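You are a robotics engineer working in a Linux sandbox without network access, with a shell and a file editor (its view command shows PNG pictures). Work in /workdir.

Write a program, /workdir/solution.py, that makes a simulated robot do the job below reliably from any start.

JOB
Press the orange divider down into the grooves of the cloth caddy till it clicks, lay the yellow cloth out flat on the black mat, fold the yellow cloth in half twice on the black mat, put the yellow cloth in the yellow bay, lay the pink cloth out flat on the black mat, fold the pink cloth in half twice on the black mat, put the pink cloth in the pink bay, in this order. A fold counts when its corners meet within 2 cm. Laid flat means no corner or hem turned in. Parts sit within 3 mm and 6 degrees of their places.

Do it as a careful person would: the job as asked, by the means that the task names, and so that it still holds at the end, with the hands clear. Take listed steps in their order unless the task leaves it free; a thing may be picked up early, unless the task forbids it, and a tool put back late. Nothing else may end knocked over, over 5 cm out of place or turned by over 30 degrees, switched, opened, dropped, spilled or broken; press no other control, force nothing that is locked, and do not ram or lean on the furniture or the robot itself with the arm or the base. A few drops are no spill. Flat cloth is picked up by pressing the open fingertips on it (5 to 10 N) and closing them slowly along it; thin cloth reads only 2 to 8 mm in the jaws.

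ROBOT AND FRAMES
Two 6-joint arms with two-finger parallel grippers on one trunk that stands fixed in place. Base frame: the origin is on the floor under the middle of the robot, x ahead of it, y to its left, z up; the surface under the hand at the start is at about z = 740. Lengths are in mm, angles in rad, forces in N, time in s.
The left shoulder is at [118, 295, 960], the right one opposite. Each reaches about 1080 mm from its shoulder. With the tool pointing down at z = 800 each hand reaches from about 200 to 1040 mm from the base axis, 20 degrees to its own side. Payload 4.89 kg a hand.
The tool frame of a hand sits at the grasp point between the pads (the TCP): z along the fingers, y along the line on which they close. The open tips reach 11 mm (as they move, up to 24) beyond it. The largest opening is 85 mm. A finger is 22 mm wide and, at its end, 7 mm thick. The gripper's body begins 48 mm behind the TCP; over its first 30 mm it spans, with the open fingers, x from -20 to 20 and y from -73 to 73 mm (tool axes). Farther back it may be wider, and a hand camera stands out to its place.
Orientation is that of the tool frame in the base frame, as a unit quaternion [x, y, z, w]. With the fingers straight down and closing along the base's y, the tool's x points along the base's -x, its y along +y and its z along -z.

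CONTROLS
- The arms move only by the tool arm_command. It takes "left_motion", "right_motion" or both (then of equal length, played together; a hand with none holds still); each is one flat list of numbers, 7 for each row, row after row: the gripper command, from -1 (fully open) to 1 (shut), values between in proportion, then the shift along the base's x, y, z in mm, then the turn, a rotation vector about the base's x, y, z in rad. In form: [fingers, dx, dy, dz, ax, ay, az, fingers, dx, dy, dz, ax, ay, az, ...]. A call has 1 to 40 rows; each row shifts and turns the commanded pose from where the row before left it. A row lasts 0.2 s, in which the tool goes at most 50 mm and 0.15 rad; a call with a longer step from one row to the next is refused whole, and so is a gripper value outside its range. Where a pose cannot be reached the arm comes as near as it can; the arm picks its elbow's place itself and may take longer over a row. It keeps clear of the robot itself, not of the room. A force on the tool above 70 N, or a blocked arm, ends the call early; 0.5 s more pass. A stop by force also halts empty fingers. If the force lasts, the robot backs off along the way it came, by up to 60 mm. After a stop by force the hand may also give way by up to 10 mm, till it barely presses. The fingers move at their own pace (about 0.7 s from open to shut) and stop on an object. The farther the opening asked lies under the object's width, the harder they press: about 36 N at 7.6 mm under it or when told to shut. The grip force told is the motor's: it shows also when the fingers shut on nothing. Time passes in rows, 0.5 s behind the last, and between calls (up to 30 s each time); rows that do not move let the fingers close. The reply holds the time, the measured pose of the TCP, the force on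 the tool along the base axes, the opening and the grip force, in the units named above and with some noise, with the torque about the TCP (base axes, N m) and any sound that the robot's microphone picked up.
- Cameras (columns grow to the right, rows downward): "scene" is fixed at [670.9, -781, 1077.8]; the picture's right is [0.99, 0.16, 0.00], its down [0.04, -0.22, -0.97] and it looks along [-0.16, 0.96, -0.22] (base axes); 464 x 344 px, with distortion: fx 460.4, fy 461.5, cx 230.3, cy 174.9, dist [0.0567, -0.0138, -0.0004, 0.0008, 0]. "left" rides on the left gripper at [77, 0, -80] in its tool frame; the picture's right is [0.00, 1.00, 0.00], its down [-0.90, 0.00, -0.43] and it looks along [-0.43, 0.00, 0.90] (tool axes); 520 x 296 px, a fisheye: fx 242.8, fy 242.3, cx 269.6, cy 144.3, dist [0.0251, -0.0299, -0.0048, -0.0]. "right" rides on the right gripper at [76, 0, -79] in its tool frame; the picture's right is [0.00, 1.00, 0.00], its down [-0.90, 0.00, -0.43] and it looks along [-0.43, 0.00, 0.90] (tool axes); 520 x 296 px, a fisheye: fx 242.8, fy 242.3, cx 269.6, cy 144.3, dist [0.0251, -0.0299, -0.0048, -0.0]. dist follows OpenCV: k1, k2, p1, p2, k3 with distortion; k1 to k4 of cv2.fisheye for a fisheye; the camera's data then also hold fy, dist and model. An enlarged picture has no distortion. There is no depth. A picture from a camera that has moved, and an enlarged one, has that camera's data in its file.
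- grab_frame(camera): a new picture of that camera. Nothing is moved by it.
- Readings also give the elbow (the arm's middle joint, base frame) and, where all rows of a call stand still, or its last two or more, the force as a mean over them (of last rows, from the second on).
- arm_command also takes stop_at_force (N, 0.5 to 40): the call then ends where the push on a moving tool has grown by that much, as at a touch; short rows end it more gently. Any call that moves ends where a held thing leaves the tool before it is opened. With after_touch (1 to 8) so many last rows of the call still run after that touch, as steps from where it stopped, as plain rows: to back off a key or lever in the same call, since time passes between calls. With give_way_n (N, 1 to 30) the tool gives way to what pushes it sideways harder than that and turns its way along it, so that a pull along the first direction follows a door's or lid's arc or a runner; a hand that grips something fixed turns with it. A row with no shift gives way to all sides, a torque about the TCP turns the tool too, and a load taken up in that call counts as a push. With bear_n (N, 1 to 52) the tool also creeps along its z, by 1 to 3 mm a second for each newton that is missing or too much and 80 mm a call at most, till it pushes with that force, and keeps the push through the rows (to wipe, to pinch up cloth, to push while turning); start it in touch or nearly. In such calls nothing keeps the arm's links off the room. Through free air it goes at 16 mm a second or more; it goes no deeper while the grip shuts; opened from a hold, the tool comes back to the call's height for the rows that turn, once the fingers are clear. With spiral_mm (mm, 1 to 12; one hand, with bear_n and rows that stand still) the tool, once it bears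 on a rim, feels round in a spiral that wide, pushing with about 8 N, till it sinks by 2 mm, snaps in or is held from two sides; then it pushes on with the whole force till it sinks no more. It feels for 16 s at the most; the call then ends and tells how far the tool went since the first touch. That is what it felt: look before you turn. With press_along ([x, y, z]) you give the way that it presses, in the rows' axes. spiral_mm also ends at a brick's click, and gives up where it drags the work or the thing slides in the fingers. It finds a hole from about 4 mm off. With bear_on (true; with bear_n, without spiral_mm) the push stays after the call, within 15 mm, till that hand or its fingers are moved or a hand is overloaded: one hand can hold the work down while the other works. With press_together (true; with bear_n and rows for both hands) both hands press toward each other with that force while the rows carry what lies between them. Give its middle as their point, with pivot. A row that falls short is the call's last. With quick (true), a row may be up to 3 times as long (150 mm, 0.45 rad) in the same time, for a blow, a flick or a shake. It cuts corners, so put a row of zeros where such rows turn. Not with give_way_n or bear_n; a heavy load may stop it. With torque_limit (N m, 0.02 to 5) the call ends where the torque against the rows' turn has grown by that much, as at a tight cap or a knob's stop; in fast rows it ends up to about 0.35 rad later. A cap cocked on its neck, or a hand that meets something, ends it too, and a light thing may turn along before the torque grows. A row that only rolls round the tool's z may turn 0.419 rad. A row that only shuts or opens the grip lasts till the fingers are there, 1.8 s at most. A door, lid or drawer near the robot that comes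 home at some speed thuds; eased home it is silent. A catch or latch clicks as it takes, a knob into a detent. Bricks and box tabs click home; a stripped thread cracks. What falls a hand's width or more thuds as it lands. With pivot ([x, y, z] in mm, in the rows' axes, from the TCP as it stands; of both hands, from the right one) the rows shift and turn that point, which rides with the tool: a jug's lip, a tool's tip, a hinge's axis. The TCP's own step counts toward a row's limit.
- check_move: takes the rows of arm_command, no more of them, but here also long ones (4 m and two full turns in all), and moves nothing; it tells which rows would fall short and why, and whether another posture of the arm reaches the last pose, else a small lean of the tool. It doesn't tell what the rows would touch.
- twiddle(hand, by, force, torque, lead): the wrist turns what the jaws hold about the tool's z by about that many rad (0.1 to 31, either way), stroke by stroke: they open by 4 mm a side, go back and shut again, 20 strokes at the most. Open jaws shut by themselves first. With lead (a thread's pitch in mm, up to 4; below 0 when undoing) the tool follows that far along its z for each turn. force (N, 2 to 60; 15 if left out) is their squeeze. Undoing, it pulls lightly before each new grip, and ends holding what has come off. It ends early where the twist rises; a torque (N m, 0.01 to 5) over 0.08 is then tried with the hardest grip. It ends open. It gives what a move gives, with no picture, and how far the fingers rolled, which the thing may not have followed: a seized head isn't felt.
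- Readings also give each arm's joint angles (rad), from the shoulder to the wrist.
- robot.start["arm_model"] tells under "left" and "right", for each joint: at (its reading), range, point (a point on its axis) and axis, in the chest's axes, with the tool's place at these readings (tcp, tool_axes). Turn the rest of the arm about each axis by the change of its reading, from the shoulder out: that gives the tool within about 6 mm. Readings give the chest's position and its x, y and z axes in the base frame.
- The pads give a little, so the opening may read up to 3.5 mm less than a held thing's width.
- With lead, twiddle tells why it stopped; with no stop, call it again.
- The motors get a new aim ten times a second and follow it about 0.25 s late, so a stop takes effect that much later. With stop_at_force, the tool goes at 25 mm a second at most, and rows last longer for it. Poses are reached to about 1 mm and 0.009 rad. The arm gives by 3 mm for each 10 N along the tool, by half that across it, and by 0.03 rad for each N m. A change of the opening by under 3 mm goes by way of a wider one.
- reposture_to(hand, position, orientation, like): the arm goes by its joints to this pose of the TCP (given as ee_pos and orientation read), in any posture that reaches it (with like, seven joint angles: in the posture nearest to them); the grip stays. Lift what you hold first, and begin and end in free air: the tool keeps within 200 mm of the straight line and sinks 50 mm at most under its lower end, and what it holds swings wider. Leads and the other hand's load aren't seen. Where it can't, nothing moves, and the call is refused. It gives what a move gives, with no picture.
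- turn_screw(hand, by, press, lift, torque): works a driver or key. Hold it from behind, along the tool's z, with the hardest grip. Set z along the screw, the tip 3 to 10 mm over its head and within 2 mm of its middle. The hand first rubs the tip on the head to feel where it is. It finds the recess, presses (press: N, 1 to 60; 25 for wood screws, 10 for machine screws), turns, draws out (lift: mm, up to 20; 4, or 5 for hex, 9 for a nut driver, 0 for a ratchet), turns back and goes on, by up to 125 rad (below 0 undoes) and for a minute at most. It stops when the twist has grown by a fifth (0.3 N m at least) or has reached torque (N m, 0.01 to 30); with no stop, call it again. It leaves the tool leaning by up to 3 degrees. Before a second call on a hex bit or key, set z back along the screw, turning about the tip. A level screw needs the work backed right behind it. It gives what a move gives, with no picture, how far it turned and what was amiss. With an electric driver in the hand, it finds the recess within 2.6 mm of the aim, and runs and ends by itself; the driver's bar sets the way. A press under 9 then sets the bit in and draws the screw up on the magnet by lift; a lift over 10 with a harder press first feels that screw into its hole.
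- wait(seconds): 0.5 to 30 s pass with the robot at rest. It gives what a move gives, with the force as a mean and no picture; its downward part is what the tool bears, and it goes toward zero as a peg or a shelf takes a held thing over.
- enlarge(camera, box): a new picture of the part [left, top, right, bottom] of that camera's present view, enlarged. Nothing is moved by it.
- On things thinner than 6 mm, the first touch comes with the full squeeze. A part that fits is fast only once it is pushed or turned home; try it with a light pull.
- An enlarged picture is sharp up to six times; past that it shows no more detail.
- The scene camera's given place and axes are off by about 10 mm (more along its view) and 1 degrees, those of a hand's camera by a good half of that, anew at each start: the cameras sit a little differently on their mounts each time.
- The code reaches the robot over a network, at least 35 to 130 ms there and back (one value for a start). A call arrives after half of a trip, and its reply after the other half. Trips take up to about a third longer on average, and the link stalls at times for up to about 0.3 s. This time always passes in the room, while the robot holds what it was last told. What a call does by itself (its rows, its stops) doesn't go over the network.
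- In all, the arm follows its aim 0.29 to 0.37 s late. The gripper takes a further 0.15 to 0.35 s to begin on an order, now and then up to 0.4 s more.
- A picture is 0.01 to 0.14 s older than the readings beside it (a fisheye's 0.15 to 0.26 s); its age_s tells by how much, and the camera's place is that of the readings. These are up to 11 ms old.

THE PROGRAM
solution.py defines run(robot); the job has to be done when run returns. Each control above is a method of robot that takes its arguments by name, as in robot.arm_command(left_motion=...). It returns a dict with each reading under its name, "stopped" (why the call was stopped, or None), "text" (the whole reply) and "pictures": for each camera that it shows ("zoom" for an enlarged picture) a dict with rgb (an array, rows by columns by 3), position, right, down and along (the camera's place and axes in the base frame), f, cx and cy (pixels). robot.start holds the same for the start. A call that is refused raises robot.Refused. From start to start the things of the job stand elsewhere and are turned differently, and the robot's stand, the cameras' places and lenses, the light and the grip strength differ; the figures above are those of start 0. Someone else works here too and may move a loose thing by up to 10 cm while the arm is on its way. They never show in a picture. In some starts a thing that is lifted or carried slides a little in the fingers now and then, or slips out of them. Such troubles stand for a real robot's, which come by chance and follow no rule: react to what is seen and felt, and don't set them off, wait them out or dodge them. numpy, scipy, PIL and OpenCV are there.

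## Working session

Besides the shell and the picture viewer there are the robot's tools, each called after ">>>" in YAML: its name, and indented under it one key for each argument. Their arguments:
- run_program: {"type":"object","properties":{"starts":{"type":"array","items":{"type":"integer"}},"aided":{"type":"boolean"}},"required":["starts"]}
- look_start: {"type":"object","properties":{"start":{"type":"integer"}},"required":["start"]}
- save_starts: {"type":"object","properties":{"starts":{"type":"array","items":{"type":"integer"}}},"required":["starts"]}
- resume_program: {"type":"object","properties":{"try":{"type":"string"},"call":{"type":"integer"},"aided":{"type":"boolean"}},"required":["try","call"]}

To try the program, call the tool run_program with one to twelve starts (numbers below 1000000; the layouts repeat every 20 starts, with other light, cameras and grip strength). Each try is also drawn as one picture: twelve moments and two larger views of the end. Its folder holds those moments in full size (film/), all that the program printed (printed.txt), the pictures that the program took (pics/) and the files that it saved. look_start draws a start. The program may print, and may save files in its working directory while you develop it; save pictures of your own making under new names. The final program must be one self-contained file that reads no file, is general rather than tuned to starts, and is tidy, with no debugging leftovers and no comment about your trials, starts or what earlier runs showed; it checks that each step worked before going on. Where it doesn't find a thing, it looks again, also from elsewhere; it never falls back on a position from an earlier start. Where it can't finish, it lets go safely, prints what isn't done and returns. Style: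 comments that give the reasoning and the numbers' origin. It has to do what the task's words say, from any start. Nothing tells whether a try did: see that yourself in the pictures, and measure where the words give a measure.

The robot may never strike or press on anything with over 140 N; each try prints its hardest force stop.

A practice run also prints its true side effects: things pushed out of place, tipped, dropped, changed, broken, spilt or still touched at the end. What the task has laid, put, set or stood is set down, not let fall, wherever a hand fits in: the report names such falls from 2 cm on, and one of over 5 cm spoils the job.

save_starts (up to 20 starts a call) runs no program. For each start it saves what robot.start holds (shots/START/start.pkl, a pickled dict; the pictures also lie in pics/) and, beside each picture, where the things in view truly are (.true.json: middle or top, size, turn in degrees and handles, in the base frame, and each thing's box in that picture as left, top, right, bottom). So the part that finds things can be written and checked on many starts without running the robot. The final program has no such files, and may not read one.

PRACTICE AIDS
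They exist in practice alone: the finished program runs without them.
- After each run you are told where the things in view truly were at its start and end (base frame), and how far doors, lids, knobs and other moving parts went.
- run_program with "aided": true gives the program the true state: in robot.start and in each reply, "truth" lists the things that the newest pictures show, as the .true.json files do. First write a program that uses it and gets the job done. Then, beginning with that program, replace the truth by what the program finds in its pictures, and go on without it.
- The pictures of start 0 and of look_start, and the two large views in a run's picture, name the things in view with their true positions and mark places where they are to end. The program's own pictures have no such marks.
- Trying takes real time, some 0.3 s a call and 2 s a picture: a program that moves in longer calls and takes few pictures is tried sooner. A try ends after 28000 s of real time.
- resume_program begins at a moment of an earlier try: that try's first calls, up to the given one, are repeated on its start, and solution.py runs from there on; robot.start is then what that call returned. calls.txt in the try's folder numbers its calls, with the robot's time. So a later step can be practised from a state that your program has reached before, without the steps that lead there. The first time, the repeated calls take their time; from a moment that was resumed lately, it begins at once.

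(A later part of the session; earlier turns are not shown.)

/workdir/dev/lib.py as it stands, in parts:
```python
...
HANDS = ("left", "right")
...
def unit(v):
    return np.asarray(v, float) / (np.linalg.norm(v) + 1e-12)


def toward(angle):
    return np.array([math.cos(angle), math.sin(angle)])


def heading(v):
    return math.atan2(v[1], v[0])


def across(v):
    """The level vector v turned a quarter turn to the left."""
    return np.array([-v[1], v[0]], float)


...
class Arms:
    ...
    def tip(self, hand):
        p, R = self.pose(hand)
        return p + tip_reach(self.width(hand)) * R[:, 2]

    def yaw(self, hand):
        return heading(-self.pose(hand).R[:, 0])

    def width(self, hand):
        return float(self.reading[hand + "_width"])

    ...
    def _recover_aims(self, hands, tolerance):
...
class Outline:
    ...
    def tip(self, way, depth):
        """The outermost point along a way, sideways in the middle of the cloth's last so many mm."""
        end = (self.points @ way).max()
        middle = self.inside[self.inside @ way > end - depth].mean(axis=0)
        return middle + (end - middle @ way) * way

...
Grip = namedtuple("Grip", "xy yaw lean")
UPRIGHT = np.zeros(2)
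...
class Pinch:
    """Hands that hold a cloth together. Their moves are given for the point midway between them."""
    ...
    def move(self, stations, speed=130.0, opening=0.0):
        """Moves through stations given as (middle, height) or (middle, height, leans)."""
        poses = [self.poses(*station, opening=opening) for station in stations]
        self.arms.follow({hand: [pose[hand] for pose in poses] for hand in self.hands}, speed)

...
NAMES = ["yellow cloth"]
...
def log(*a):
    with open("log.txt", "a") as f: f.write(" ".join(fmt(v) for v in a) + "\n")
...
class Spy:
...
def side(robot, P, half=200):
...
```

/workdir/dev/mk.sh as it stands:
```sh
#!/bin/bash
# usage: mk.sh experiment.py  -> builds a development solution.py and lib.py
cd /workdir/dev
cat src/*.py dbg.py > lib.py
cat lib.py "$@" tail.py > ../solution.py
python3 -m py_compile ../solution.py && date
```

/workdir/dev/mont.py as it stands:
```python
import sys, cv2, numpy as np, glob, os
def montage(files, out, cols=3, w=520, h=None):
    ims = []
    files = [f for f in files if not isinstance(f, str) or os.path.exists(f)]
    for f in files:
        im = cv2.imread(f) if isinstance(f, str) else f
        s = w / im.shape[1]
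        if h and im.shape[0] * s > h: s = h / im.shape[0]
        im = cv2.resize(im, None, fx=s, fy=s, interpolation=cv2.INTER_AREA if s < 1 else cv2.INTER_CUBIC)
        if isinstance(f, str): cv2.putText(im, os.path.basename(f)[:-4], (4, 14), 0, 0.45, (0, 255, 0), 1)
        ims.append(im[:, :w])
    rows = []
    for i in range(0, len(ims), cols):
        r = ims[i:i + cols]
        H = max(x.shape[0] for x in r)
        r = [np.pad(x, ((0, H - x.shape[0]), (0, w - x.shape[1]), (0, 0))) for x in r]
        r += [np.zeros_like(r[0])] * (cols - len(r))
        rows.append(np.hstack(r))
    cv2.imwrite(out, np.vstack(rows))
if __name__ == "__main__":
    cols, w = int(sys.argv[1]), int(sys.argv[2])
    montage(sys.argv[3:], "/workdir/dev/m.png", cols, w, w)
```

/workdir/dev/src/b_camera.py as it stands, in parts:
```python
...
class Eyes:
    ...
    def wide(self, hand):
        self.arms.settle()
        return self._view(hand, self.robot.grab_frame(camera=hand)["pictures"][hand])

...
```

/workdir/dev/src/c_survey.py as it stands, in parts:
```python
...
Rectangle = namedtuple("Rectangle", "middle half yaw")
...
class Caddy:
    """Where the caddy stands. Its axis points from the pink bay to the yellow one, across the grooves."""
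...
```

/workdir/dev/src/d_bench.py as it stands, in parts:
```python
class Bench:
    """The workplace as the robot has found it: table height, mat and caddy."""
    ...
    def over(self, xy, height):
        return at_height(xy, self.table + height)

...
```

View /workdir/dev/m.png

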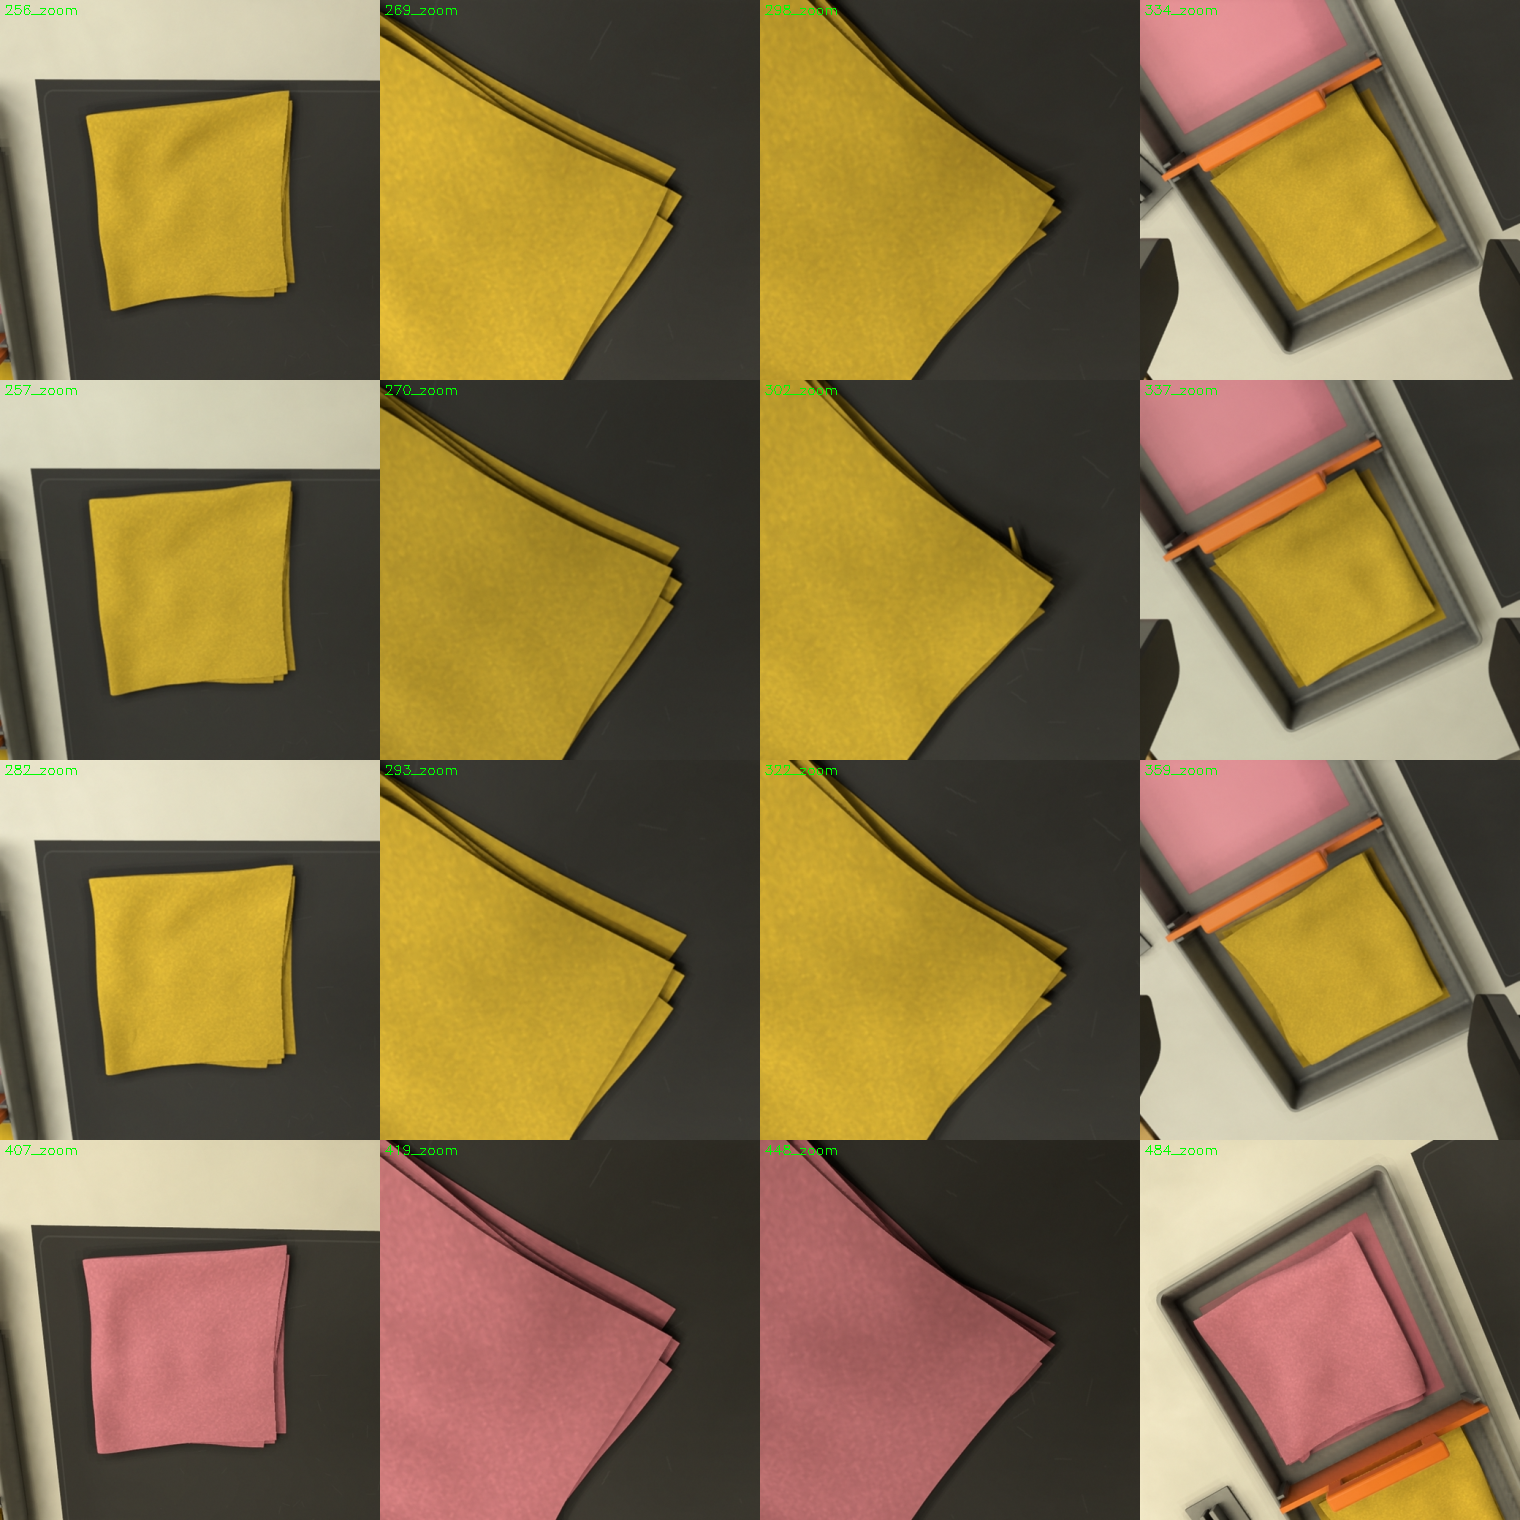

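```bash
cd /workdir/dev && cat ana.py; python ana.py 055 all f1:c f2:c bay:c | cut -c1-220; cat x4.py; cat mkx.py; cat dbg.py; cat tail.py
```

```text
import glob, re, sys, ast
import numpy as np
np.set_printoptions(precision=1, suppress=True, linewidth=220)
def S(P): return np.linalg.norm(P - P[:, None], axis=2).max()
def load(runs):
    rows = []
    for run in runs:
      for d in sorted(glob.glob(f'/workdir/runs/{run}_*')):
        r = None
        for l in open(d + '/log.txt'):
            w = l.split()
            if l.startswith('VARIANT'):
                r = dict(start=d.split('start')[1], col=w[-1], V={x[0]: x[1:] for x in w[2:-1]}, notes=[], pinch=[], fan=[]); r['V']['c'] = w[-1]; rows.append(r)
            if r is None: continue
            m = re.match(r'\s+TRUE (\w+) cloth (\[\[.*?\]\])', l)
            if m: T = np.array(ast.literal_eval(m[2]), float)
            if l.startswith(('RESULT', 'MARK')):
                if w[1] == 'fan': r['fan'].append(int(w[2]))
                else: r[w[1]] = T
            if l.startswith('PINCH'): r['pinch'].append('/'.join(w[1:]))
            if l.startswith(('TROUBLE', 'CRASH')): r['notes'].append(l.strip()[:70])
    return rows
def local(r, key):
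    T = r[key]
    if key == 'f1': return np.array([T[0] - T[1], T[3] - T[2]]).ravel()
    if T[0, 1] > 120: return (T - [*T.mean(0)[:2], 740]).ravel()
    s = -1 if r['col'] == 'y' else 1
    return ((T - [*T.mean(0)[:2], 744]) @ (np.array([[s, -1, 0], [1, s, 0], [0, 0, 2**.5]]) / 2 ** .5).T).ravel()
def effect(rows, key, f):
    for lv in sorted({r['V'][f] for r in rows if f in r['V']}):
        rs = [r for r in rows if r['V'].get(f) == lv and key in r]
        A = np.array([local(r, key) for r in rs])
        print(key, f + lv, len(rs), np.median(A, 0), '' if key == 'f1' else 'S %.1f %s' % (np.mean([S(r[key]) for r in rs]), sorted(round(S(r[key])) for r in rs)[-5:]))
if __name__ == '__main__':
    rows = load(sys.argv[1].split(','))
    for spec in sys.argv[2:]:
        if spec == 'all':
            for r in rows: print(r['start'], ''.join(a + b for a, b in r['V'].items()), *r['pinch'][1:], 'fan', *r['fan'], *[f'{k}={S(r[k]):.0f}' for k in ('f2', 're', 'sq', 'released', 'bay') if k in r], *[k for k in r if k.startswith('lost')][1:], *r['notes'][:2])
        else:
            key, fs = spec.split(':')
            for f in fs: effect(rows, key, f)
580 A-0.6B7C7cy 3.6/4.4 up/3.6/4.4 3.9 fan 10 f2=15 bay=16
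580 A0.7B5C9cp 3.3/3.7 up/3.3/3.7 5.0 fan 13 f2=12 bay=9
581 A0.7B7C9cy 4.0/4.4 up/3.8/3.7 4.7 fan 8 f2=16 bay=16
581 A-0.6B5C7cp 5.9/6.1 up/4.2/6.1 7.4 7.6 fan 19 0 f2=19 sq=9 bay=11
582 A-0.6B5C9cy 3.7/6.0 up/3.7/5.8 6.6 fan 14 f2=14 bay=14
582 A0.7B7C7cp 5.6/5.0 up/5.1/5.0 7.2 fan 18 f2=17 bay=13
583 A0.7B7C7cy 4.2/3.2 up/4.2/3.2 4.1 fan 18 f2=18 bay=11
583 A-0.6B5C9cp 4.6/4.8 up/4.6/4.5 4.8 fan 15 f2=15 bay=7
584 A0.7B5C9cy 3.6/3.5 up/3.3/3.5 4.5 fan 9 f2=16 bay=17
584 A-0.6B7C7cp 2.6/3.2 up/2.6/2.5 1.3/3.2 up/1.3/2.7 3.7/2.9 up/3.7/2.9 5.9 fan 9 f2=14 bay=8
585 A0.7B5C7cy 3.6/3.4 up/3.6/3.4 4.7 fan 17 f2=17 bay=14
585 A-0.6B7C9cp 4.0/5.2 up/3.7/4.8 5.4 fan 9 f2=15 bay=9
586 A-0.6B5C7cy 4.3/4.3 up/4.3/3.8 4.4 fan 18 f2=17 bay=13
586 A0.7B7C9cp 2.7/3.2 up/2.7/3.2 3.7/3.2 up/3.7/3.2 4.9 fan 11 f2=16 bay=14
587 A-0.6B7C7cy 3.9/5.4 up/3.9/5.4 6.2 fan 18 f2=17 bay=18
587 A0.7B5C9cp 3.6/4.0 up/3.6/4.0 6.3 fan 14 f2=14 bay=10
588 A-0.6B7C9cy 3.0/3.3 up/3.0/3.3 5.0 fan 10 f2=18 bay=8
588 A0.7B5C7cp 3.3/4.2 up/3.3/4.2 6.4 fan 7 f2=14 bay=8
589 A0.7B7C9cy 4.1/5.2 up/4.1/4.7 6.1 fan 7 f2=15 bay=15
589 A-0.6B5C7cp 4.1/4.0 up/4.1/4.0 6.6 fan 10 f2=15 bay=12
590 A-0.6B5C9cy 4.6/5.0 up/4.6/4.8 4.7 fan 10 f2=18 bay=9
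590 A0.7B7C7cp 3.6/3.6 up/3.6/3.6 5.5 fan 17 f2=16 bay=8
591 A0.7B5C7cy 4.2/3.1 up/4.2/3.1 6.0 5.9 fan 22 14 f2=20 sq=14 bay=11
591 A-0.6B7C9cp 3.7/2.8 up/3.7/2.8 4.6 fan 11 f2=16 bay=6
f1 cp 12 [-3.  7.  2. -2.  2.  2.] 
f1 cy 12 [-2.   7.5  6.  -2.   2.   1. ] 
f2 cp 12 [-3.9  7.4  1.   2.2  0.2  3.   2.9 -5.9  4.  -2.1 -1.1  6. ] S 15.2 [16, 16, 16, 17, 19]
f2 cy 12 [-3.   7.8  1.   2.4  0.2  3.   3.  -7.6  4.  -2.2 -1.5  6. ] S 16.6 [17, 18, 18, 18, 20]
bay cp 12 [ 1.6  1.7  3.5  0.  -0.8  4.  -2.2 -3.   6.5 -0.9  2.4  8. ] S 9.6 [10, 11, 12, 13, 14]
bay cy 12 [ 1.1  5.6  1.  -0.7 -2.1  3.5 -2.3 -3.6  7.   0.8  2.   8. ] S 13.5 [15, 16, 16, 17, 18]
from mkx import build
build([
 ('        inside = 0.7\n', '        inside = V["A"]\n'),
 ('pinch.move([(end, 5), (end - 40 * aside, 5)], 40, 30.0)', 'mark(self.bench, "opened"); pinch.move([(end, V["B"]), (end - 40 * aside, V["B"])], 40, 30.0)'),
 ('self.take(pinch, 40.0, 7, hem + 12 * aside, 30)', 'self.take(pinch, 40.0, V["C"], hem + 12 * aside, 30)'),
 ('            pinch.move([(pinch.middle, 8)])\n', '            pinch.move([(pinch.middle, 8)]); log("PINCH up", *[f"{self.arms.width(h):.1f}" for h in HANDS]); mark(self.bench, "up")\n'),
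], dict(A=(0.7, -0.6), B=(5, 7), C=(7, 9)))
import glob, py_compile
def build(subs, factors, extra=""):
    s = "".join(open(p).read() for p in sorted(glob.glob("/workdir/dev/src/*.py")))
    for old, new in subs:
        assert s.count(old) == 1, (s.count(old), old)
        s = s.replace(old, new)
    s += open("/workdir/dev/dbg.py").read() + extra + f'''
V = {{}}
FACTORS = {factors!r}
_PB = [1, 1, 0, 1, 1, 1, 0, 0, 0, 1, 0]
_main, _cj = run, ClothJob.run
def _cjrun(self):
    k, n = layout_index(), CLOTHS.index(self.colour)
    for i, (name, levels) in enumerate(FACTORS.items()):
        V[name] = levels[(0 if k == 11 else _PB[(i - k) % 11]) ^ n]
    NAMES[:] = [self.colour + " cloth"]; log("VARIANT |", *[f"{{a}}{{b}}" for a, b in V.items()], self.colour[0]); _cj(self)
ClothJob.run = _cjrun
def mark(bench, name):
    bench.eyes.robot.grab_frame(camera="left"); log("MARK", name)
def run(robot):
    NAMES[:] = []
    _main(Spy(robot))
''' + open("/workdir/dev/tail.py").read()
    open("/workdir/solution.py", "w").write(s); py_compile.compile("/workdir/solution.py", doraise=True)


# ---- development only ----
import time, pickle, os
_L = [[436.7, 448.2, 1047.8], [493.1, 585.8, 988.6], [411.3, 499.3, 1044.5], [466.9, 559.4, 1011.8], [433.0, 485.6, 1080.8], [392.5, 511.4, 1013.6], [436.9, 638.6, 1019.3], [499.0, 604.6, 983.6], [450.2, 514.6, 1058.0], [343.8, 497.7, 1066.5], [420.5, 447.7, 1072.9], [453.5, 604.3, 989.5], [425.9, 505.8, 1071.2], [348.3, 521.9, 1087.3], [412.4, 475.4, 1016.3], [476.6, 524.7, 1040.1], [416.8, 522.2, 1000.6], [454.1, 486.3, 1071.6], [391.8, 445.6, 1076.5], [451.8, 513.0, 1087.0]]
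_AM = {'left': {'point': [[60.0, 420.0, 0.0]]}, 'right': {'point': [[60.0, -420.0, 0.0]]}}

_D = [(620,-181),(673,-190),(620,-191),(780,-194),(726,-195),(632,-184),(607,-171),(612,-170),(648,-204),(644,-168),(707,-206),(750,-177)]
def layout_index():
    return int(np.argmin(np.linalg.norm(np.array(_D) - FIRST["handled divider"]["centre"][:2], axis=1)))
FIRST = {}
def start_index(robot):
    return int(np.argmin(np.linalg.norm(np.array(_L) - robot.start["left_ee_pos"], axis=1)))
_T0 = time.time()
TRUTH = {}
NAMES = ["yellow cloth"]
_N = [0]
_NOW = [0.0]
def fmt(v):
    if isinstance(v, (float, np.floating)): return f"{v:.2f}"
    if isinstance(v, np.ndarray): return str(np.round(v, 2 if np.abs(v).max(initial=0) < 10 else 1).tolist())
    return str(v)
def log(*a):
    with open("log.txt", "a") as f: f.write(" ".join(fmt(v) for v in a) + "\n")
def _note(r):
    for t in r.get("truth", []) or []:
        TRUTH[t["name"]] = t; FIRST.setdefault(t["name"], t)
        if t["name"] in NAMES:
            if "own_corners" in t: log("      TRUE", t["name"], np.array(t["own_corners"]).astype(int).tolist(), "top", int(t["top_z"]), "open", t["lies_open"], {k: v for k, v in t.items() if k not in ("name", "own_corners", "top_z", "lies_open", "corners")})
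            else: log("      TRUE", t["name"], t.get("centre"), t.get("yaw"), t.get("tilt"), t.get("foot_top_z"))
class Spy:
    def __init__(self, robot):
        self._r = robot; self.start = dict(robot.start); self.Refused = robot.Refused; self.n = 0
        if "left_ee_pos" not in self.start: self.start = dict(robot.wait(seconds=0.5)); self.n = 1
        self.start.setdefault("arm_model", _AM)
        _note(self.start)
    def __getattr__(self, name):
        fn = getattr(self._r, name)
        def call(**kw):
            self.n += 1
            try: r = fn(**kw)
            except self.Refused as e:
                log("    REFUSED", name, e); raise
            if "time_s" in r:
                _NOW[0] = r["time_s"]
                s = f"    #{self.n} [{r['time_s']:.0f}s real {time.time()-_T0:.0f}]"
                for h in HANDS:
                    if h + "_motion" in kw or kw.get("hand") == h:
                        s += f" {h[0].upper()} n={len(kw.get(h+'_motion',[]))//7} p={r[h+'_ee_pos']} F={r.get(h+'_mean force', r[h+'_ft_force'])} w={r[h+'_width']} g={r[h+'_gripper_force']}"
                ex = {k: v for k, v in r.items() if not (k.startswith(("left_", "right_", "left j", "right j", "chest", "stopped")) or k in ("text", "time_s", "truth", "pictures"))}
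                log(s, ("STOP " + r["stopped"][:130]) if r["stopped"] else "", ex or "")
            elif name == "check_move":
                if "every row" not in r["text"]: log("    check", r["text"][:200])
            else: _note(r)
            return r
        return call
_view0 = Eyes._view
def _view(self, hand, picture):
    v = _view0(self, hand, picture)
    os.makedirs("v", exist_ok=True)
    _N[0] += 1
    name = f"v/{_N[0]:03d}_{hand[0]}"
    cv2.imwrite(name + ".png", picture["rgb"][:, :, ::-1])
    pickle.dump(({k: x for k, x in picture.items() if k != "rgb"}, self.mount[hand].copy(), tuple(v.tool), v.opening, dict(TRUTH)), open(name + ".pkl", "wb"))
    log("    view", name)
    v.name = name
    return v
Eyes._view = _view
_SC = {}
def side(robot, P, half=200):
    if "p" not in _SC: _SC["p"] = robot.grab_frame(camera="scene")["pictures"]["scene"]
    pic = _SC["p"]
    d = np.array(P, float) - pic["position"]; z = d @ pic["along"]
    u, v = pic["cx"] + pic["f"] * (d @ pic["right"]) / z, pic["cy"] + pic["f"] * (d @ pic["down"]) / z
    r = half * pic["f"] / z
    try: rr = robot.enlarge(camera="scene", box=[int(max(0, u - r)), int(max(0, v - .74 * r)), int(min(464, u + r)), int(min(344, v + .74 * r))])
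    except robot.Refused: return
    _N[0] += 1
    os.makedirs("v", exist_ok=True)
    cv2.imwrite(f"v/{_N[0]:03d}_s.png", rr["pictures"]["zoom"]["rgb"][:, :, ::-1])
    log("    view", f"v/{_N[0]:03d}_s")
def load_view(path):
    path = path[:-4] if path.endswith((".png", ".pkl")) else path
    pic, mount, tool, opening, truth = pickle.load(open(path + ".pkl", "rb"))
    pic["rgb"] = cv2.imread(path + ".png")[:, :, ::-1].copy()
    if not mount.any(): mount = np.concatenate([told_axes(pic).T @ (pic["position"] - tool[0]), np.zeros(3)])
    v = View(pic, mount, Pose(*tool), opening); v.truth = truth; v.name = path; v.mount0 = mount
    return v
def I(v): return np.round(v).astype(int).tolist()
def spread_of(C): return int(max(np.linalg.norm(a - b) for a in C for b in C))
def truth(): return np.array(TRUTH[NAMES[0]]["own_corners"], float) - [0, 0, 740]
def offsets(mode=0, bench=None):
    if not TRUTH: return ""
    if bench: bench.eyes.robot.grab_frame(camera="left")
    T = truth()
    if mode == 2: return f"{I((T[0] - T[1])[:2])}{I((T[3] - T[2])[:2])}"
    if mode == 4: return f"S{spread_of(T)}"
    if mode == 3: return f"S{spread_of(T)}"
    return f"{I((T - T[2])[[0, 1, 3], :2])} S{spread_of(T)} h{int(TRUTH[NAMES[0]]['top_z'] - 740)} a{int(100 * TRUTH[NAMES[0]]['lies_open'])}"
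def quick(robot, divider=False):
    robot = Spy(robot); NAMES[:] = []
    b = Bench(robot); b.survey_mat(); b.survey_caddy()
    if divider: DividerJob(b).run()
    return b, layout_index()
def _after(cls, name, fn):
    old = getattr(cls, name)
    def new(self, *a, **k):
        r = old(self, *a, **k); fn(self, r, *a); return r
    setattr(cls, name, new)
_ti = Trouble.__init__
def _tinit(self, *a): _ti(self, *a); log("TROUBLE", *a)
Trouble.__init__ = _tinit
_after(Pinch, "gather", lambda s, r, *a: log("PINCH", *[f"{s.arms.width(h):.1f}" for h in sorted(s.hands)]))
_after(Cloth, "spread", lambda s, r, *a: log("RESULT flat"))
_after(Folding, "fold_once", lambda s, r, *a: log("RESULT f1", f"{s.overhang(r):.0f}", offsets(2)))
_after(Folding, "fold_again", lambda s, r, *a: log("RESULT f2", f"{s.overhang(r):.0f}", offsets(0)))
_after(Folding, "square_up", lambda s, r, *a: log("RESULT sq", f"{s.overhang(r):.0f}", offsets(0)))
_after(Folding, "see_stack", lambda s, r, *a: log("RESULT fan", int(r.fan)))
_after(ClothJob, "check_bay", lambda s, r, *a: log("RESULT bay", offsets()))
_after(DividerJob, "press_home", lambda s, r, home: log("RESULT click"))

_run = run
def run(robot):
    try: _run(robot)
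    except Exception as e:
        import traceback
        log("CRASH", repr(e)[:200]); log(traceback.format_exc())
```

```bash
cd /workdir/dev && sed -n 1,259p src/a_motion.py; cat src/d_bench.py
```

```text
"""Presses the divider into the cloth caddy, then spreads, folds and puts away the yellow and the pink cloth.

Everything is found in the pictures of the two hand cameras, which are first calibrated on the
outlines of the mat and the caddy. Sizes of things were measured from such pictures. Lengths are in
mm, angles in rad and forces in N; "ahead" is the base's x and "left" its y.
"""

import contextlib
import itertools
import math
from collections import namedtuple

import cv2
import numpy as np
from scipy import ndimage
from scipy.optimize import least_squares
from scipy.spatial.transform import Rotation

# ----------------------------------------------------------------------------------------------
# Geometry
# ----------------------------------------------------------------------------------------------

HANDS = ("left", "right")
UP = np.array([0.0, 0.0, 1.0])
WIDE_OPEN = 85.0
Pose = namedtuple("Pose", "p R")      # the TCP, and the tool's axes as the columns of a matrix


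class Trouble(Exception):
    """A step went wrong; the caller looks again and repeats it, or gives up."""


class Impasse(Trouble):
    """A step went wrong in a way that repeating it cannot mend."""


def keep_trying(step, tries, tidy_up=lambda: None):
    for tries_left in reversed(range(tries)):
        try:
            return step()
        except Trouble as trouble:
            tidy_up()
            if not tries_left or isinstance(trouble, Impasse):
                raise


def unit(v):
    return np.asarray(v, float) / (np.linalg.norm(v) + 1e-12)


def toward(angle):
    return np.array([math.cos(angle), math.sin(angle)])


def heading(v):
    return math.atan2(v[1], v[0])


def across(v):
    """The level vector v turned a quarter turn to the left."""
    return np.array([-v[1], v[0]], float)


def wrap(angle, period=2 * math.pi):
    return (angle + period / 2) % period - period / 2


def at_height(xy, z):
    xy = np.asarray(xy, float)[..., :2]
    return np.concatenate([xy, np.full(xy.shape[:-1] + (1,), float(z))], axis=-1)


def turn(vector):
    return Rotation.from_rotvec(vector).as_matrix()


def leaning(lean):
    """The turn that swings downward fingers toward the level vector lean, by its length in rad."""
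    return turn([lean[1], -lean[0], 0.0])


def tool_axes(yaw, lean=(0.0, 0.0)):
    """Fingers down with the camera looking toward yaw and the jaws closing across it, then leant."""
    return leaning(lean) @ turn(yaw * UP) @ np.diag([-1.0, 1.0, -1.0])


def raised(pose, by):
    return Pose(pose.p + by * UP, pose.R)


def tip_reach(opening):
    """How far the fingertips stand beyond the TCP.

    They swing on 57 mm links, from 11 mm when wide open to 24 mm when nearly shut."""
    sine = opening / 114.0 - 0.087
    return 11.0 + 53.7 * (math.sqrt(1 - sine * sine) - 0.7525)


def tip_pose(point, R, opening=0.0):
    """The pose that puts the middle of the fingertips over a point, their lowest edge at its height."""
    # A tip is 22 mm wide and 7 mm thick, so one of its edges hangs lower when the tool leans.
    droop = 11.0 * abs(R[2, 0]) + (opening / 2 + 7.0) * abs(R[2, 1])
    return Pose(np.asarray(point, float) + droop * UP - tip_reach(opening) * R[:, 2], R)


# ----------------------------------------------------------------------------------------------
# Arms
# ----------------------------------------------------------------------------------------------

class Arms:
    """Moves one or both hands through poses, and keeps the latest readings."""

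    ROW_TIME, ROW_TURN, MOST_ROWS = 0.2, 0.14, 40       # just inside arm_command's limits

    def __init__(self, robot):
        self.robot = robot
        self.reading = robot.start
        self.model = robot.start["arm_model"]
        self.chest = np.array(robot.start["chest position"], float)
        self.aim = {hand: self.pose(hand) for hand in HANDS}
        self.opening = {hand: WIDE_OPEN for hand in HANDS}
        self.felt = {hand: np.zeros(3) for hand in HANDS}       # the force during the last move
        self.heard = []
        self.at_rest = True

    def pose(self, hand):
        return Pose(np.array(self.reading[hand + "_ee_pos"], float),
                    Rotation.from_quat(self.reading[hand + "_orientation"]).as_matrix())

    def tip(self, hand):
        p, R = self.pose(hand)
        return p + tip_reach(self.width(hand)) * R[:, 2]

    def yaw(self, hand):
        return heading(-self.pose(hand).R[:, 0])

    def width(self, hand):
        return float(self.reading[hand + "_width"])

    def holds(self, hand):
        return self.opening[hand] == 0.0 and self.width(hand) > 0.8     # shut on nothing, the jaws read under 0.5 mm

    def force(self, hand):
        return np.array(self.reading.get(hand + "_mean force", self.reading[hand + "_ft_force"]), float)

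    def shoulder(self, hand):
        return self.chest + np.array(self.model[hand]["point"][0], float)

    def bearing(self, hand, point):
        """The heading from the arm's first axis to a point; the wrist rolls 2.7 rad either way of it."""
        return heading(np.asarray(point)[:2] - self.shoulder(hand)[:2])

    def slack(self, hand, pose):
        """How far the arm is from being stretched straight at a pose, in mm.

        Lengths from arm_model: upper arm 425, forearm 392, sideways offset 134, wrist link 100,
        and 242 from the wrist to the TCP."""
        fingers = pose.R[:, 2]
        wrist = pose.p - 242.0 * fingers - self.shoulder(hand)
        offset = math.asin(min(1.0, 134.0 / np.linalg.norm(wrist[:2])))
        ahead = toward(heading(wrist) + (offset if hand == "left" else -offset))
        link = unit(np.cross(fingers, at_height(across(ahead), 0)))
        return 817.0 - np.linalg.norm(wrist - 100.0 * link)

    def play(self, rows, **options):
        """Sends rows, given as {hand: [(opening, shift, turn), ...]}; returns why it stopped, or None."""
        count = len(next(iter(rows.values())))
        for first in range(0, count, self.MOST_ROWS):
            motions = {}
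            for hand, its_rows in rows.items():
                flat = []
                for opening, shift, spin in its_rows[first:first + self.MOST_ROWS]:
                    flat += [1 - 2 * opening / WIDE_OPEN, *shift, *spin]
                    self.aim[hand] = Pose(self.aim[hand].p + shift, turn(spin) @ self.aim[hand].R)
                    self.opening[hand] = opening
                motions[hand + "_motion"] = [float(value) for value in flat]
            self.at_rest = False
            try:
                self._keep(self.robot.arm_command(**motions, **options))
                stopped = self.reading["stopped"]
                self.felt = {hand: self.force(hand) for hand in HANDS}
            except self.robot.Refused as refusal:
                raise Trouble(f"a move was refused ({refusal})") from None
            finally:
                self._recover_aims(rows, 0.0 if options else 2.0)
            if stopped:
                return stopped
        return None

    def settle(self):
        """Waits out the arm's lag and a picture's age, so that the next picture matches the readings."""
        if not self.at_rest:
            self._keep(self.robot.wait(seconds=0.6))
            self.at_rest = True

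    def _keep(self, reading):
        self.reading = reading
        if reading.get("heard"):
            self.heard.append(str(reading["heard"]))

    def _recover_aims(self, hands, tolerance):
        # Rows are steps from the commanded pose. Where the robot has changed that by itself, it is
        # found again from the pose at rest and the arm's give: 0.3 mm/N along the tool, half across.
        def astray(hand):
            return np.linalg.norm(self.pose(hand).p - self.aim[hand].p) > tolerance or twisted(hand)

        def twisted(hand):
            return Rotation.from_matrix(self.pose(hand).R @ self.aim[hand].R.T).magnitude() > 0.02

        if any(astray(hand) for hand in hands):
            self.settle()
        for hand in filter(astray, hands):
            (p, R), force = self.pose(hand), self.force(hand)
            if np.linalg.norm(force) > 3.0:                 # below that it is sensor noise
                p = p - R @ (np.array([0.15, 0.15, 0.3]) * (R.T @ force))
            self.aim[hand] = Pose(p, R if twisted(hand) else self.aim[hand].R)

    def rows_through(self, paths, speed, opening=None):
        """Rows that take the hands through their lists of poses in step with each other."""
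        rows = {hand: [] for hand in paths}
        here = {hand: self.aim[hand] for hand in paths}
        for goals in zip(*paths.values()):
            legs = {hand: (goal.p - here[hand].p, Rotation.from_matrix(goal.R @ here[hand].R.T).as_rotvec())
                    for hand, goal in zip(paths, goals)}
            count = max(max(1, math.ceil(np.linalg.norm(shift) / (speed * self.ROW_TIME)),
                            math.ceil(np.linalg.norm(spin) / self.ROW_TURN)) for shift, spin in legs.values())
            for hand, (shift, spin) in legs.items():
                jaws = self.opening[hand] if opening is None else opening
                rows[hand] += [(jaws, shift / count, spin / count)] * count
            here = dict(zip(paths, goals))
        return rows

    def follow(self, paths, speed=220.0, opening=None):
        """Moves through {hand: [pose, ...]} at speed mm/s and makes sure that the hands got there."""
        for _ in range(2):
            stopped = self.play(self.rows_through(paths, speed, opening))
            if stopped:
                raise Trouble(stopped)
            paths = {hand: path[-1:] for hand, path in paths.items()}
            short = [hand for hand, path in paths.items() if np.linalg.norm(self.pose(hand).p - path[0].p) > 8.0]
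            if not short:
                return
            if np.linalg.norm(self.felt[short[0]]) > 8.0:
                break
        raise Trouble(f"the {short[0]} hand fell short of its goal")

    def go(self, goals, speed=220.0, opening=None):
        self.follow({hand: [goal] for hand, goal in goals.items()}, speed, opening)

    def go_exactly(self, goals, speed=220.0, opening=None):
        """Also takes out the millimetre or two by which the arm misses a pose."""
        self.go(goals, speed, opening)
        self._recover_aims(goals, 0.0)
        self.go(goals)

    def stand(self, hands, openings, **options):
        """Rows that move the fingers alone, through a list of openings."""
        zero = np.zeros(3)
        return self.play({hand: [(opening, zero, zero) for opening in openings] for hand in hands}, **options)


class Bench:
    """The workplace as the robot has found it: table height, mat and caddy."""

    def __init__(self, robot):
        self.arms = Arms(robot)
        self.eyes = Eyes(robot, self.arms)
        self.neutral = {hand: neutral_colour(self.eyes.first[hand]) for hand in HANDS}
        self.table = TABLE_GUESS
        self.mat = self.caddy = None

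    def over(self, xy, height):
        return at_height(xy, self.table + height)

    def reach(self, hand, xy, height, yaw, lean=(0.0, 0.0), opening=0.0):
        """The pose with the fingertips there; at the rim of the arm's reach they lean outward as needed."""
        outward = toward(self.arms.bearing(hand, xy))
        for more in np.arange(0.0, 0.8, 0.04):
            pose = tip_pose(self.over(xy, height), tool_axes(yaw, lean + more * outward), opening)
            if self.arms.slack(hand, pose) > 10.0:
                break
        return pose

    def park(self, hand):
        """Takes a hand out of the other's way: first sideways at a safe height, as the arms may overlap."""
        side = 1 if hand == "left" else -1
        rest = Pose(self.over(self.arms.shoulder(hand)[:2] + [370, 220], 260), tool_axes(-0.6 * side))
        p, R = self.arms.aim[hand]
        if np.linalg.norm(p - rest.p) > 5:
            high = at_height(p, max(p[2], self.table + 135))        # the fingertips clear the divider
            aside = at_height((p + rest.p) / 2, high[2])
            self.arms.follow({hand: [Pose(high, R), Pose(aside, R), rest]})

    def face(self, hand, point, yaw, distance, slant=Eyes.SLANT):
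        """Turns a hand's camera on a point, from nearer the shoulder if that is all the arm can do."""
        pose = self.eyes.pose_to_see(hand, point, yaw, distance, slant)
        while self.arms.slack(hand, pose) < 15.0:
            pose = Pose(pose.p + 10.0 * unit(self.arms.shoulder(hand) - pose.p), pose.R)
        self.arms.go({hand: pose}, opening=WIDE_OPEN)

    def look(self, hand, xy, half, yaw, distance, slant=Eyes.SLANT):
        """An enlarged picture of a square of the table."""
        self.face(hand, self.over(xy, 0), yaw, distance, slant)
        return self.eyes.close_up(hand, self.over(square(xy, half, yaw), 0))

    def search(self, hand, spot, name, first=250):
        """Looks over the table on the hand's side, from one place after another, till spot finds the thing."""
        side = 1 if hand == "left" else -1
        for y, yaw in ((first, 0.0), (150, 0.0), (450, 0.0), (250, -0.7), (250, 0.7), (0, -0.4)):
            self.arms.go({hand: Pose(self.over([540, side * y], 440), tool_axes(side * yaw))}, opening=WIDE_OPEN)
            found = spot(self.eyes.wide(hand), self.neutral[hand])
            if found is not None:
                return found
        raise Trouble(f"the {name} is nowhere to be seen")

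    def survey_mat(self):
        """Finds the mat, feels the table's height on it and calibrates the left camera on its outline."""
        self.park("right")
        mat = self.search("left", spot_mat, "black mat")
        self.arms.go({"left": self.reach("left", mat.middle, 20, 0.0)}, opening=0.0)
        self.arms.play(self.arms.rows_through({"left": [raised(self.arms.aim["left"], -45)]}, 15), stop_at_force=3)
        self.arms.stand(["left"], [0.0] * 5, bear_n=4)
        self.table = self.arms.tip("left")[2] + 0.5         # the pads give that much
        self.arms.go({"left": raised(self.arms.aim["left"], 100)})
        # The whole mat from three sides fixes the camera's twist, a corner from close by its place.
        views = [self.look("left", mat.middle, mat.half.max() + 40, yaw, 520) for yaw in (1.5, 0.0, -1.5)]
        whole = [box for box in (spot_mat(view, self.neutral["left"]) for view in views) if box is not None] or [mat]
        largest = max(whole, key=lambda box: box.half.prod())
        mat = largest._replace(middle=np.mean([box.middle for box in whole], axis=0))
        corner = min(square(mat.middle, 0.8 * mat.half, mat.yaw),
                     key=lambda xy: np.linalg.norm(xy - self.arms.shoulder("left")[:2]))
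        views += [self.look("left", corner, 110, yaw, 260, 0.5) for yaw in (-1.5, 0.0)]
        self.mat, self.eyes.mount["left"] = fit_mat(views, mat, self.table)

    def survey_caddy(self):
        """Finds the empty caddy and calibrates the right camera on its floor patches."""
        self.park("left")
        caddy = self.search("right", spot_bays, "cloth caddy", 50)
        views = [self.look("right", caddy.middle, 210, yaw, distance, slant)
                 for yaw, distance, slant in ((-1.2, 330, 0.1), (0.2, 470, 0.3), (1.6, 330, 0.4))]
        self.caddy, self.eyes.mount["right"] = fit_caddy(views, self.neutral["right"], caddy, self.table)

    def survey(self):
        keep_trying(self.survey_mat, 2)
        keep_trying(self.survey_caddy, 2)

    def find_caddy_again(self, hand):
        caddy = self.search(hand, spot_bays, "cloth caddy", 50)
        view = self.look(hand, caddy.middle, 210, self.arms.bearing(hand, caddy.middle), 400, 0.1)
        self.caddy, _ = fit_caddy([view], self.neutral[hand], caddy, self.table)

    def find_bay_again(self, colour):
        """Measures an empty bay once more with the right camera: the caddy is loose and may have been moved."""
        def spot(view, neutral):
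            found = (self.caddy.moved_to(colour, floor) for floor in spot_floors(view, neutral, colour))
            return min(found, key=lambda caddy: np.linalg.norm(caddy.middle - self.caddy.middle), default=None)

        def from_above(caddy):      # from aside, the divider hides part of the floor
            return self.look("right", caddy.bay(colour), 120, 1.2, 380, 0.25)

        from_above(self.caddy)
        caddy = spot(self.eyes.wide("right"), self.neutral["right"]) or self.search("right", spot, f"{colour} bay", 50)
        self.caddy, _ = fit_caddy([from_above(caddy)], self.neutral["right"], caddy, self.table, [colour])
```

```bash
cd /workdir/dev && R=../runs/056_start610/pics; python mont.py 3 520 $R/387_zoom.png $R/390_zoom.png $R/399_left.png $R/195_zoom.png $R/198_zoom.png $R/256_left.png; sed -n '220,246p;354,379p' ../runs/056_start610/calls.txt | tr '\n' ';'
```

```text
220 315.5 s grab_frame;221 316.9 s arm_command;222 318.0 s wait;223 320.1 s arm_command;224 321.3 s wait;225 325.8 s arm_command;226 327.0 s wait;227 327.9 s arm_command;228 329.0 s wait;229 332.4 s arm_command;230 335.6 s arm_command;231 338.7 s arm_command;232 340.1 s arm_command;233 345.4 s arm_command;234 346.9 s arm_command;235 348.2 s arm_command;236 349.4 s arm_command;237 350.7 s arm_command;238 352.2 s arm_command;239 354.2 s arm_command;240 355.3 s wait;241 357.4 s arm_command;242 359.2 s arm_command;243 360.3 s wait;244 362.6 s arm_command;245 363.8 s wait;246 363.8 s enlarge;354 515.6 s grab_frame;355 516.7 s arm_command;356 517.9 s wait;357 520.0 s arm_command;358 521.3 s wait;359 527.0 s arm_command;360 528.2 s wait;361 529.1 s arm_command;362 530.2 s wait;363 531.2 s arm_command;364 532.3 s wait;365 533.5 s arm_command;366 534.6 s wait;367 537.3 s arm_command;368 538.5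 s wait;369 543.4 s arm_command;370 544.9 s arm_command;371 546.3 s arm_command;372 547.4 s wait;373 548.8 s arm_command;374 550.0 s wait;375 553.5 s arm_command;376 554.7 s wait;377 558.1 s arm_command;378 559.3 s wait;379 559.3 s enlarge;
```

View /workdir/dev/m.png

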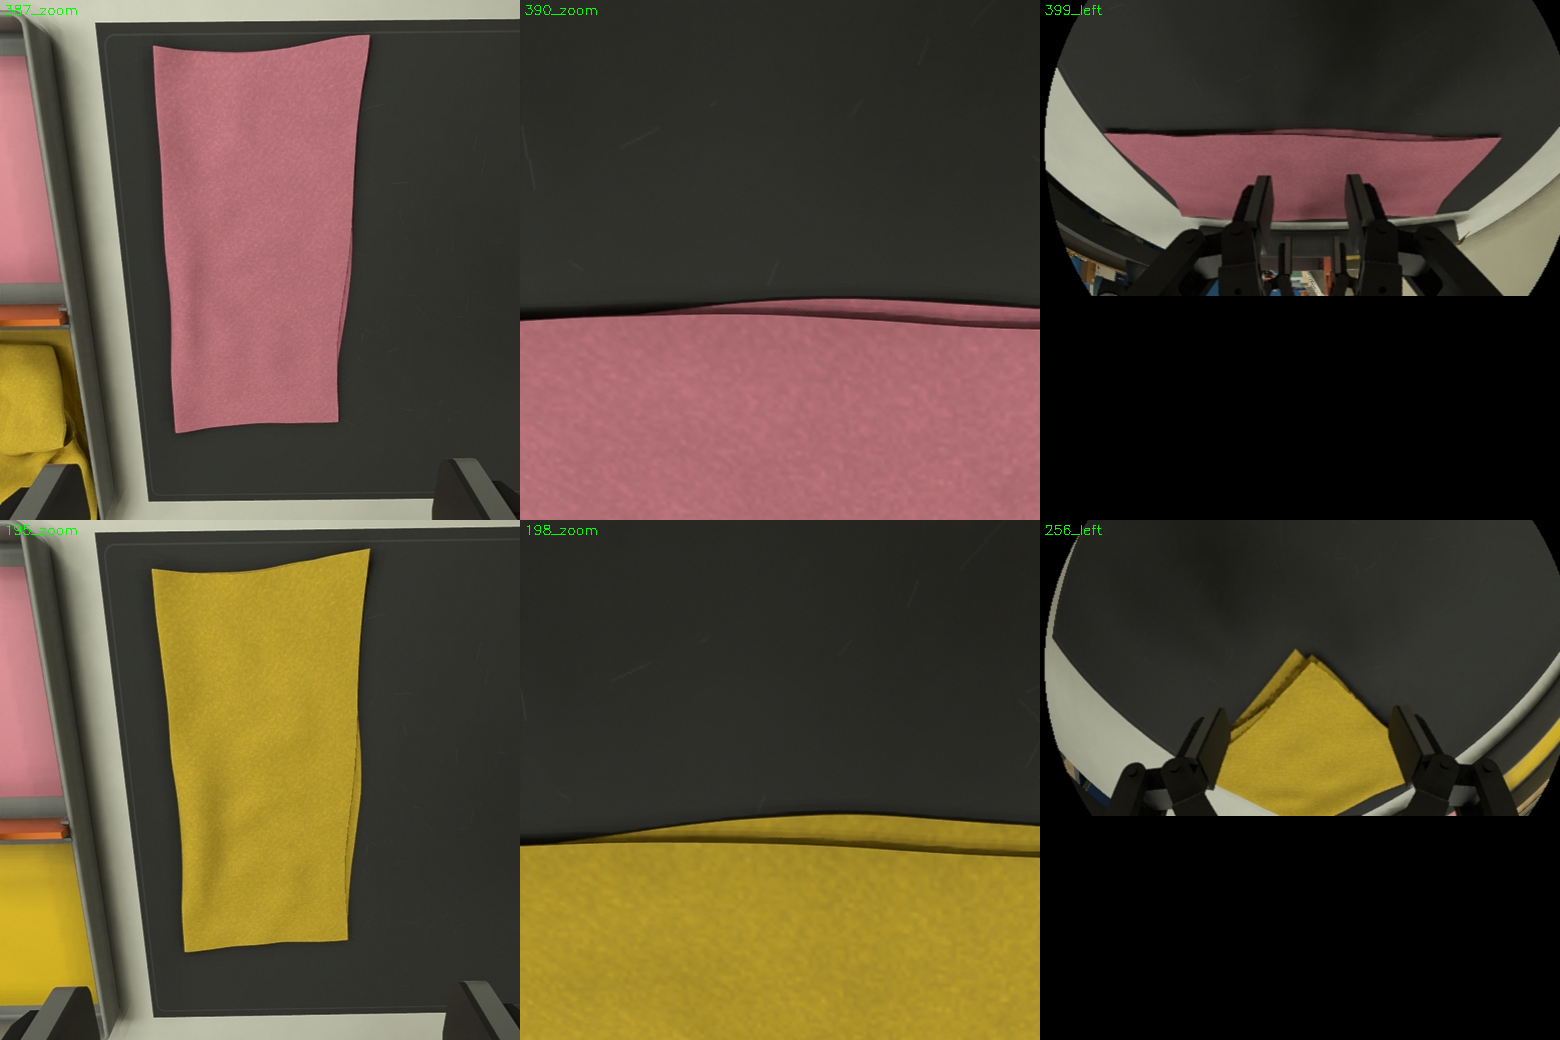

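```bash
cd /workdir/dev && cat > r4.py <<'E'
def setup(robot, name):
    NAMES[:] = [name]
    robot = Spy(robot); b = Bench(robot); arms = b.arms
    b.mat = Rectangle(np.array([730., 330]), np.array([200., 200]), 0.0); b.caddy = Caddy([730, 0], 0.0); b.table = 740.0
    arms._recover_aims(HANDS, 0.0)
    return robot, b, arms
def yellow(robot):
    robot, b, arms = setup(robot, "yellow cloth")
    arms.opening["left"] = 0.0
    out = -toward(arms.yaw("left"))
    pinch = Pinch(b, {"left": Grip(arms.tip("left")[:2], arms.yaw("left"), UPRIGHT)})
    log("W", arms.width("left"), pinch.middle, out); b.eyes.wide("left")
    for back, h in ((4, 20), (11, 54), (45, 125), (107, 199)):
        pinch.move([(pinch.middle - back * out, h)]); b.eyes.wide("left"); side(robot, b.over(pinch.middle - 50 * out, 60), 150)
        log("W", h, arms.width("left"))
def pink(robot):
    robot, b, arms = setup(robot, "pink cloth")
    for h in HANDS: arms.opening[h] = 0.0
    inward = toward(arms.yaw("left")); aside = unit(arms.tip("left")[:2] - arms.tip("right")[:2] - [3, 0]); along = -across(aside)
    pinch = Pinch(b, {"left": Grip(arms.tip("left")[:2], heading(inward), 0.5 * inward), "right": Grip(arms.tip("right")[:2], heading(aside), 0.1 * aside)})
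    log("W", arms.width("left"), arms.width("right"), arms.tip("left"), arms.tip("right"), along)
    def station(way, height, tilt, back=0.0):
        return (pinch.middle + way * along, {"left": height, "right": height + 14.0 * tilt}, {"left": 0.7 * back * along, "right": 0.4 * back * along})
    top = 165
    for sts, v in (([(0, 55, 0.3)], 130), ([(0, 80, 0.5), (32, top, 1), (135, top, 1)], 130), ([(125, 140, 1)], 100), ([(65, 120, 1, 0.3)], 100), ([(28, 70, 0.8, 0.6)], 100), ([(-32, 26, 0.5, 1), (-140, 10, 0, 1)], 100)):
        pinch.move([station(*s) for s in sts], v)
        side(robot, b.over(pinch.middle + 60 * along, 70), 150); log("W", sts[-1], arms.width("left"), arms.width("right"))
def run(robot):
    (yellow if robot.start["time_s"] < 400 else pink)(robot)
E
./mk.sh r4.py; grep -n "first" src/b_camera.py
```

```text
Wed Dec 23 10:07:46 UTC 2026
103:        self.mount, self.first = {}, {}
108:            self.first[hand] = self._view(hand, picture)
119:        first = self.first[hand]
120:        swing = tool.R @ first.tool.R.T
121:        picture = dict(first.picture, **{name: swing @ first.picture[name] for name in ("right", "down", "along")})
140:        first = self.first[hand]
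141:        return Pose(point - distance * sight - R @ first.tool.R.T @ (first.place - first.tool.p), R)
```

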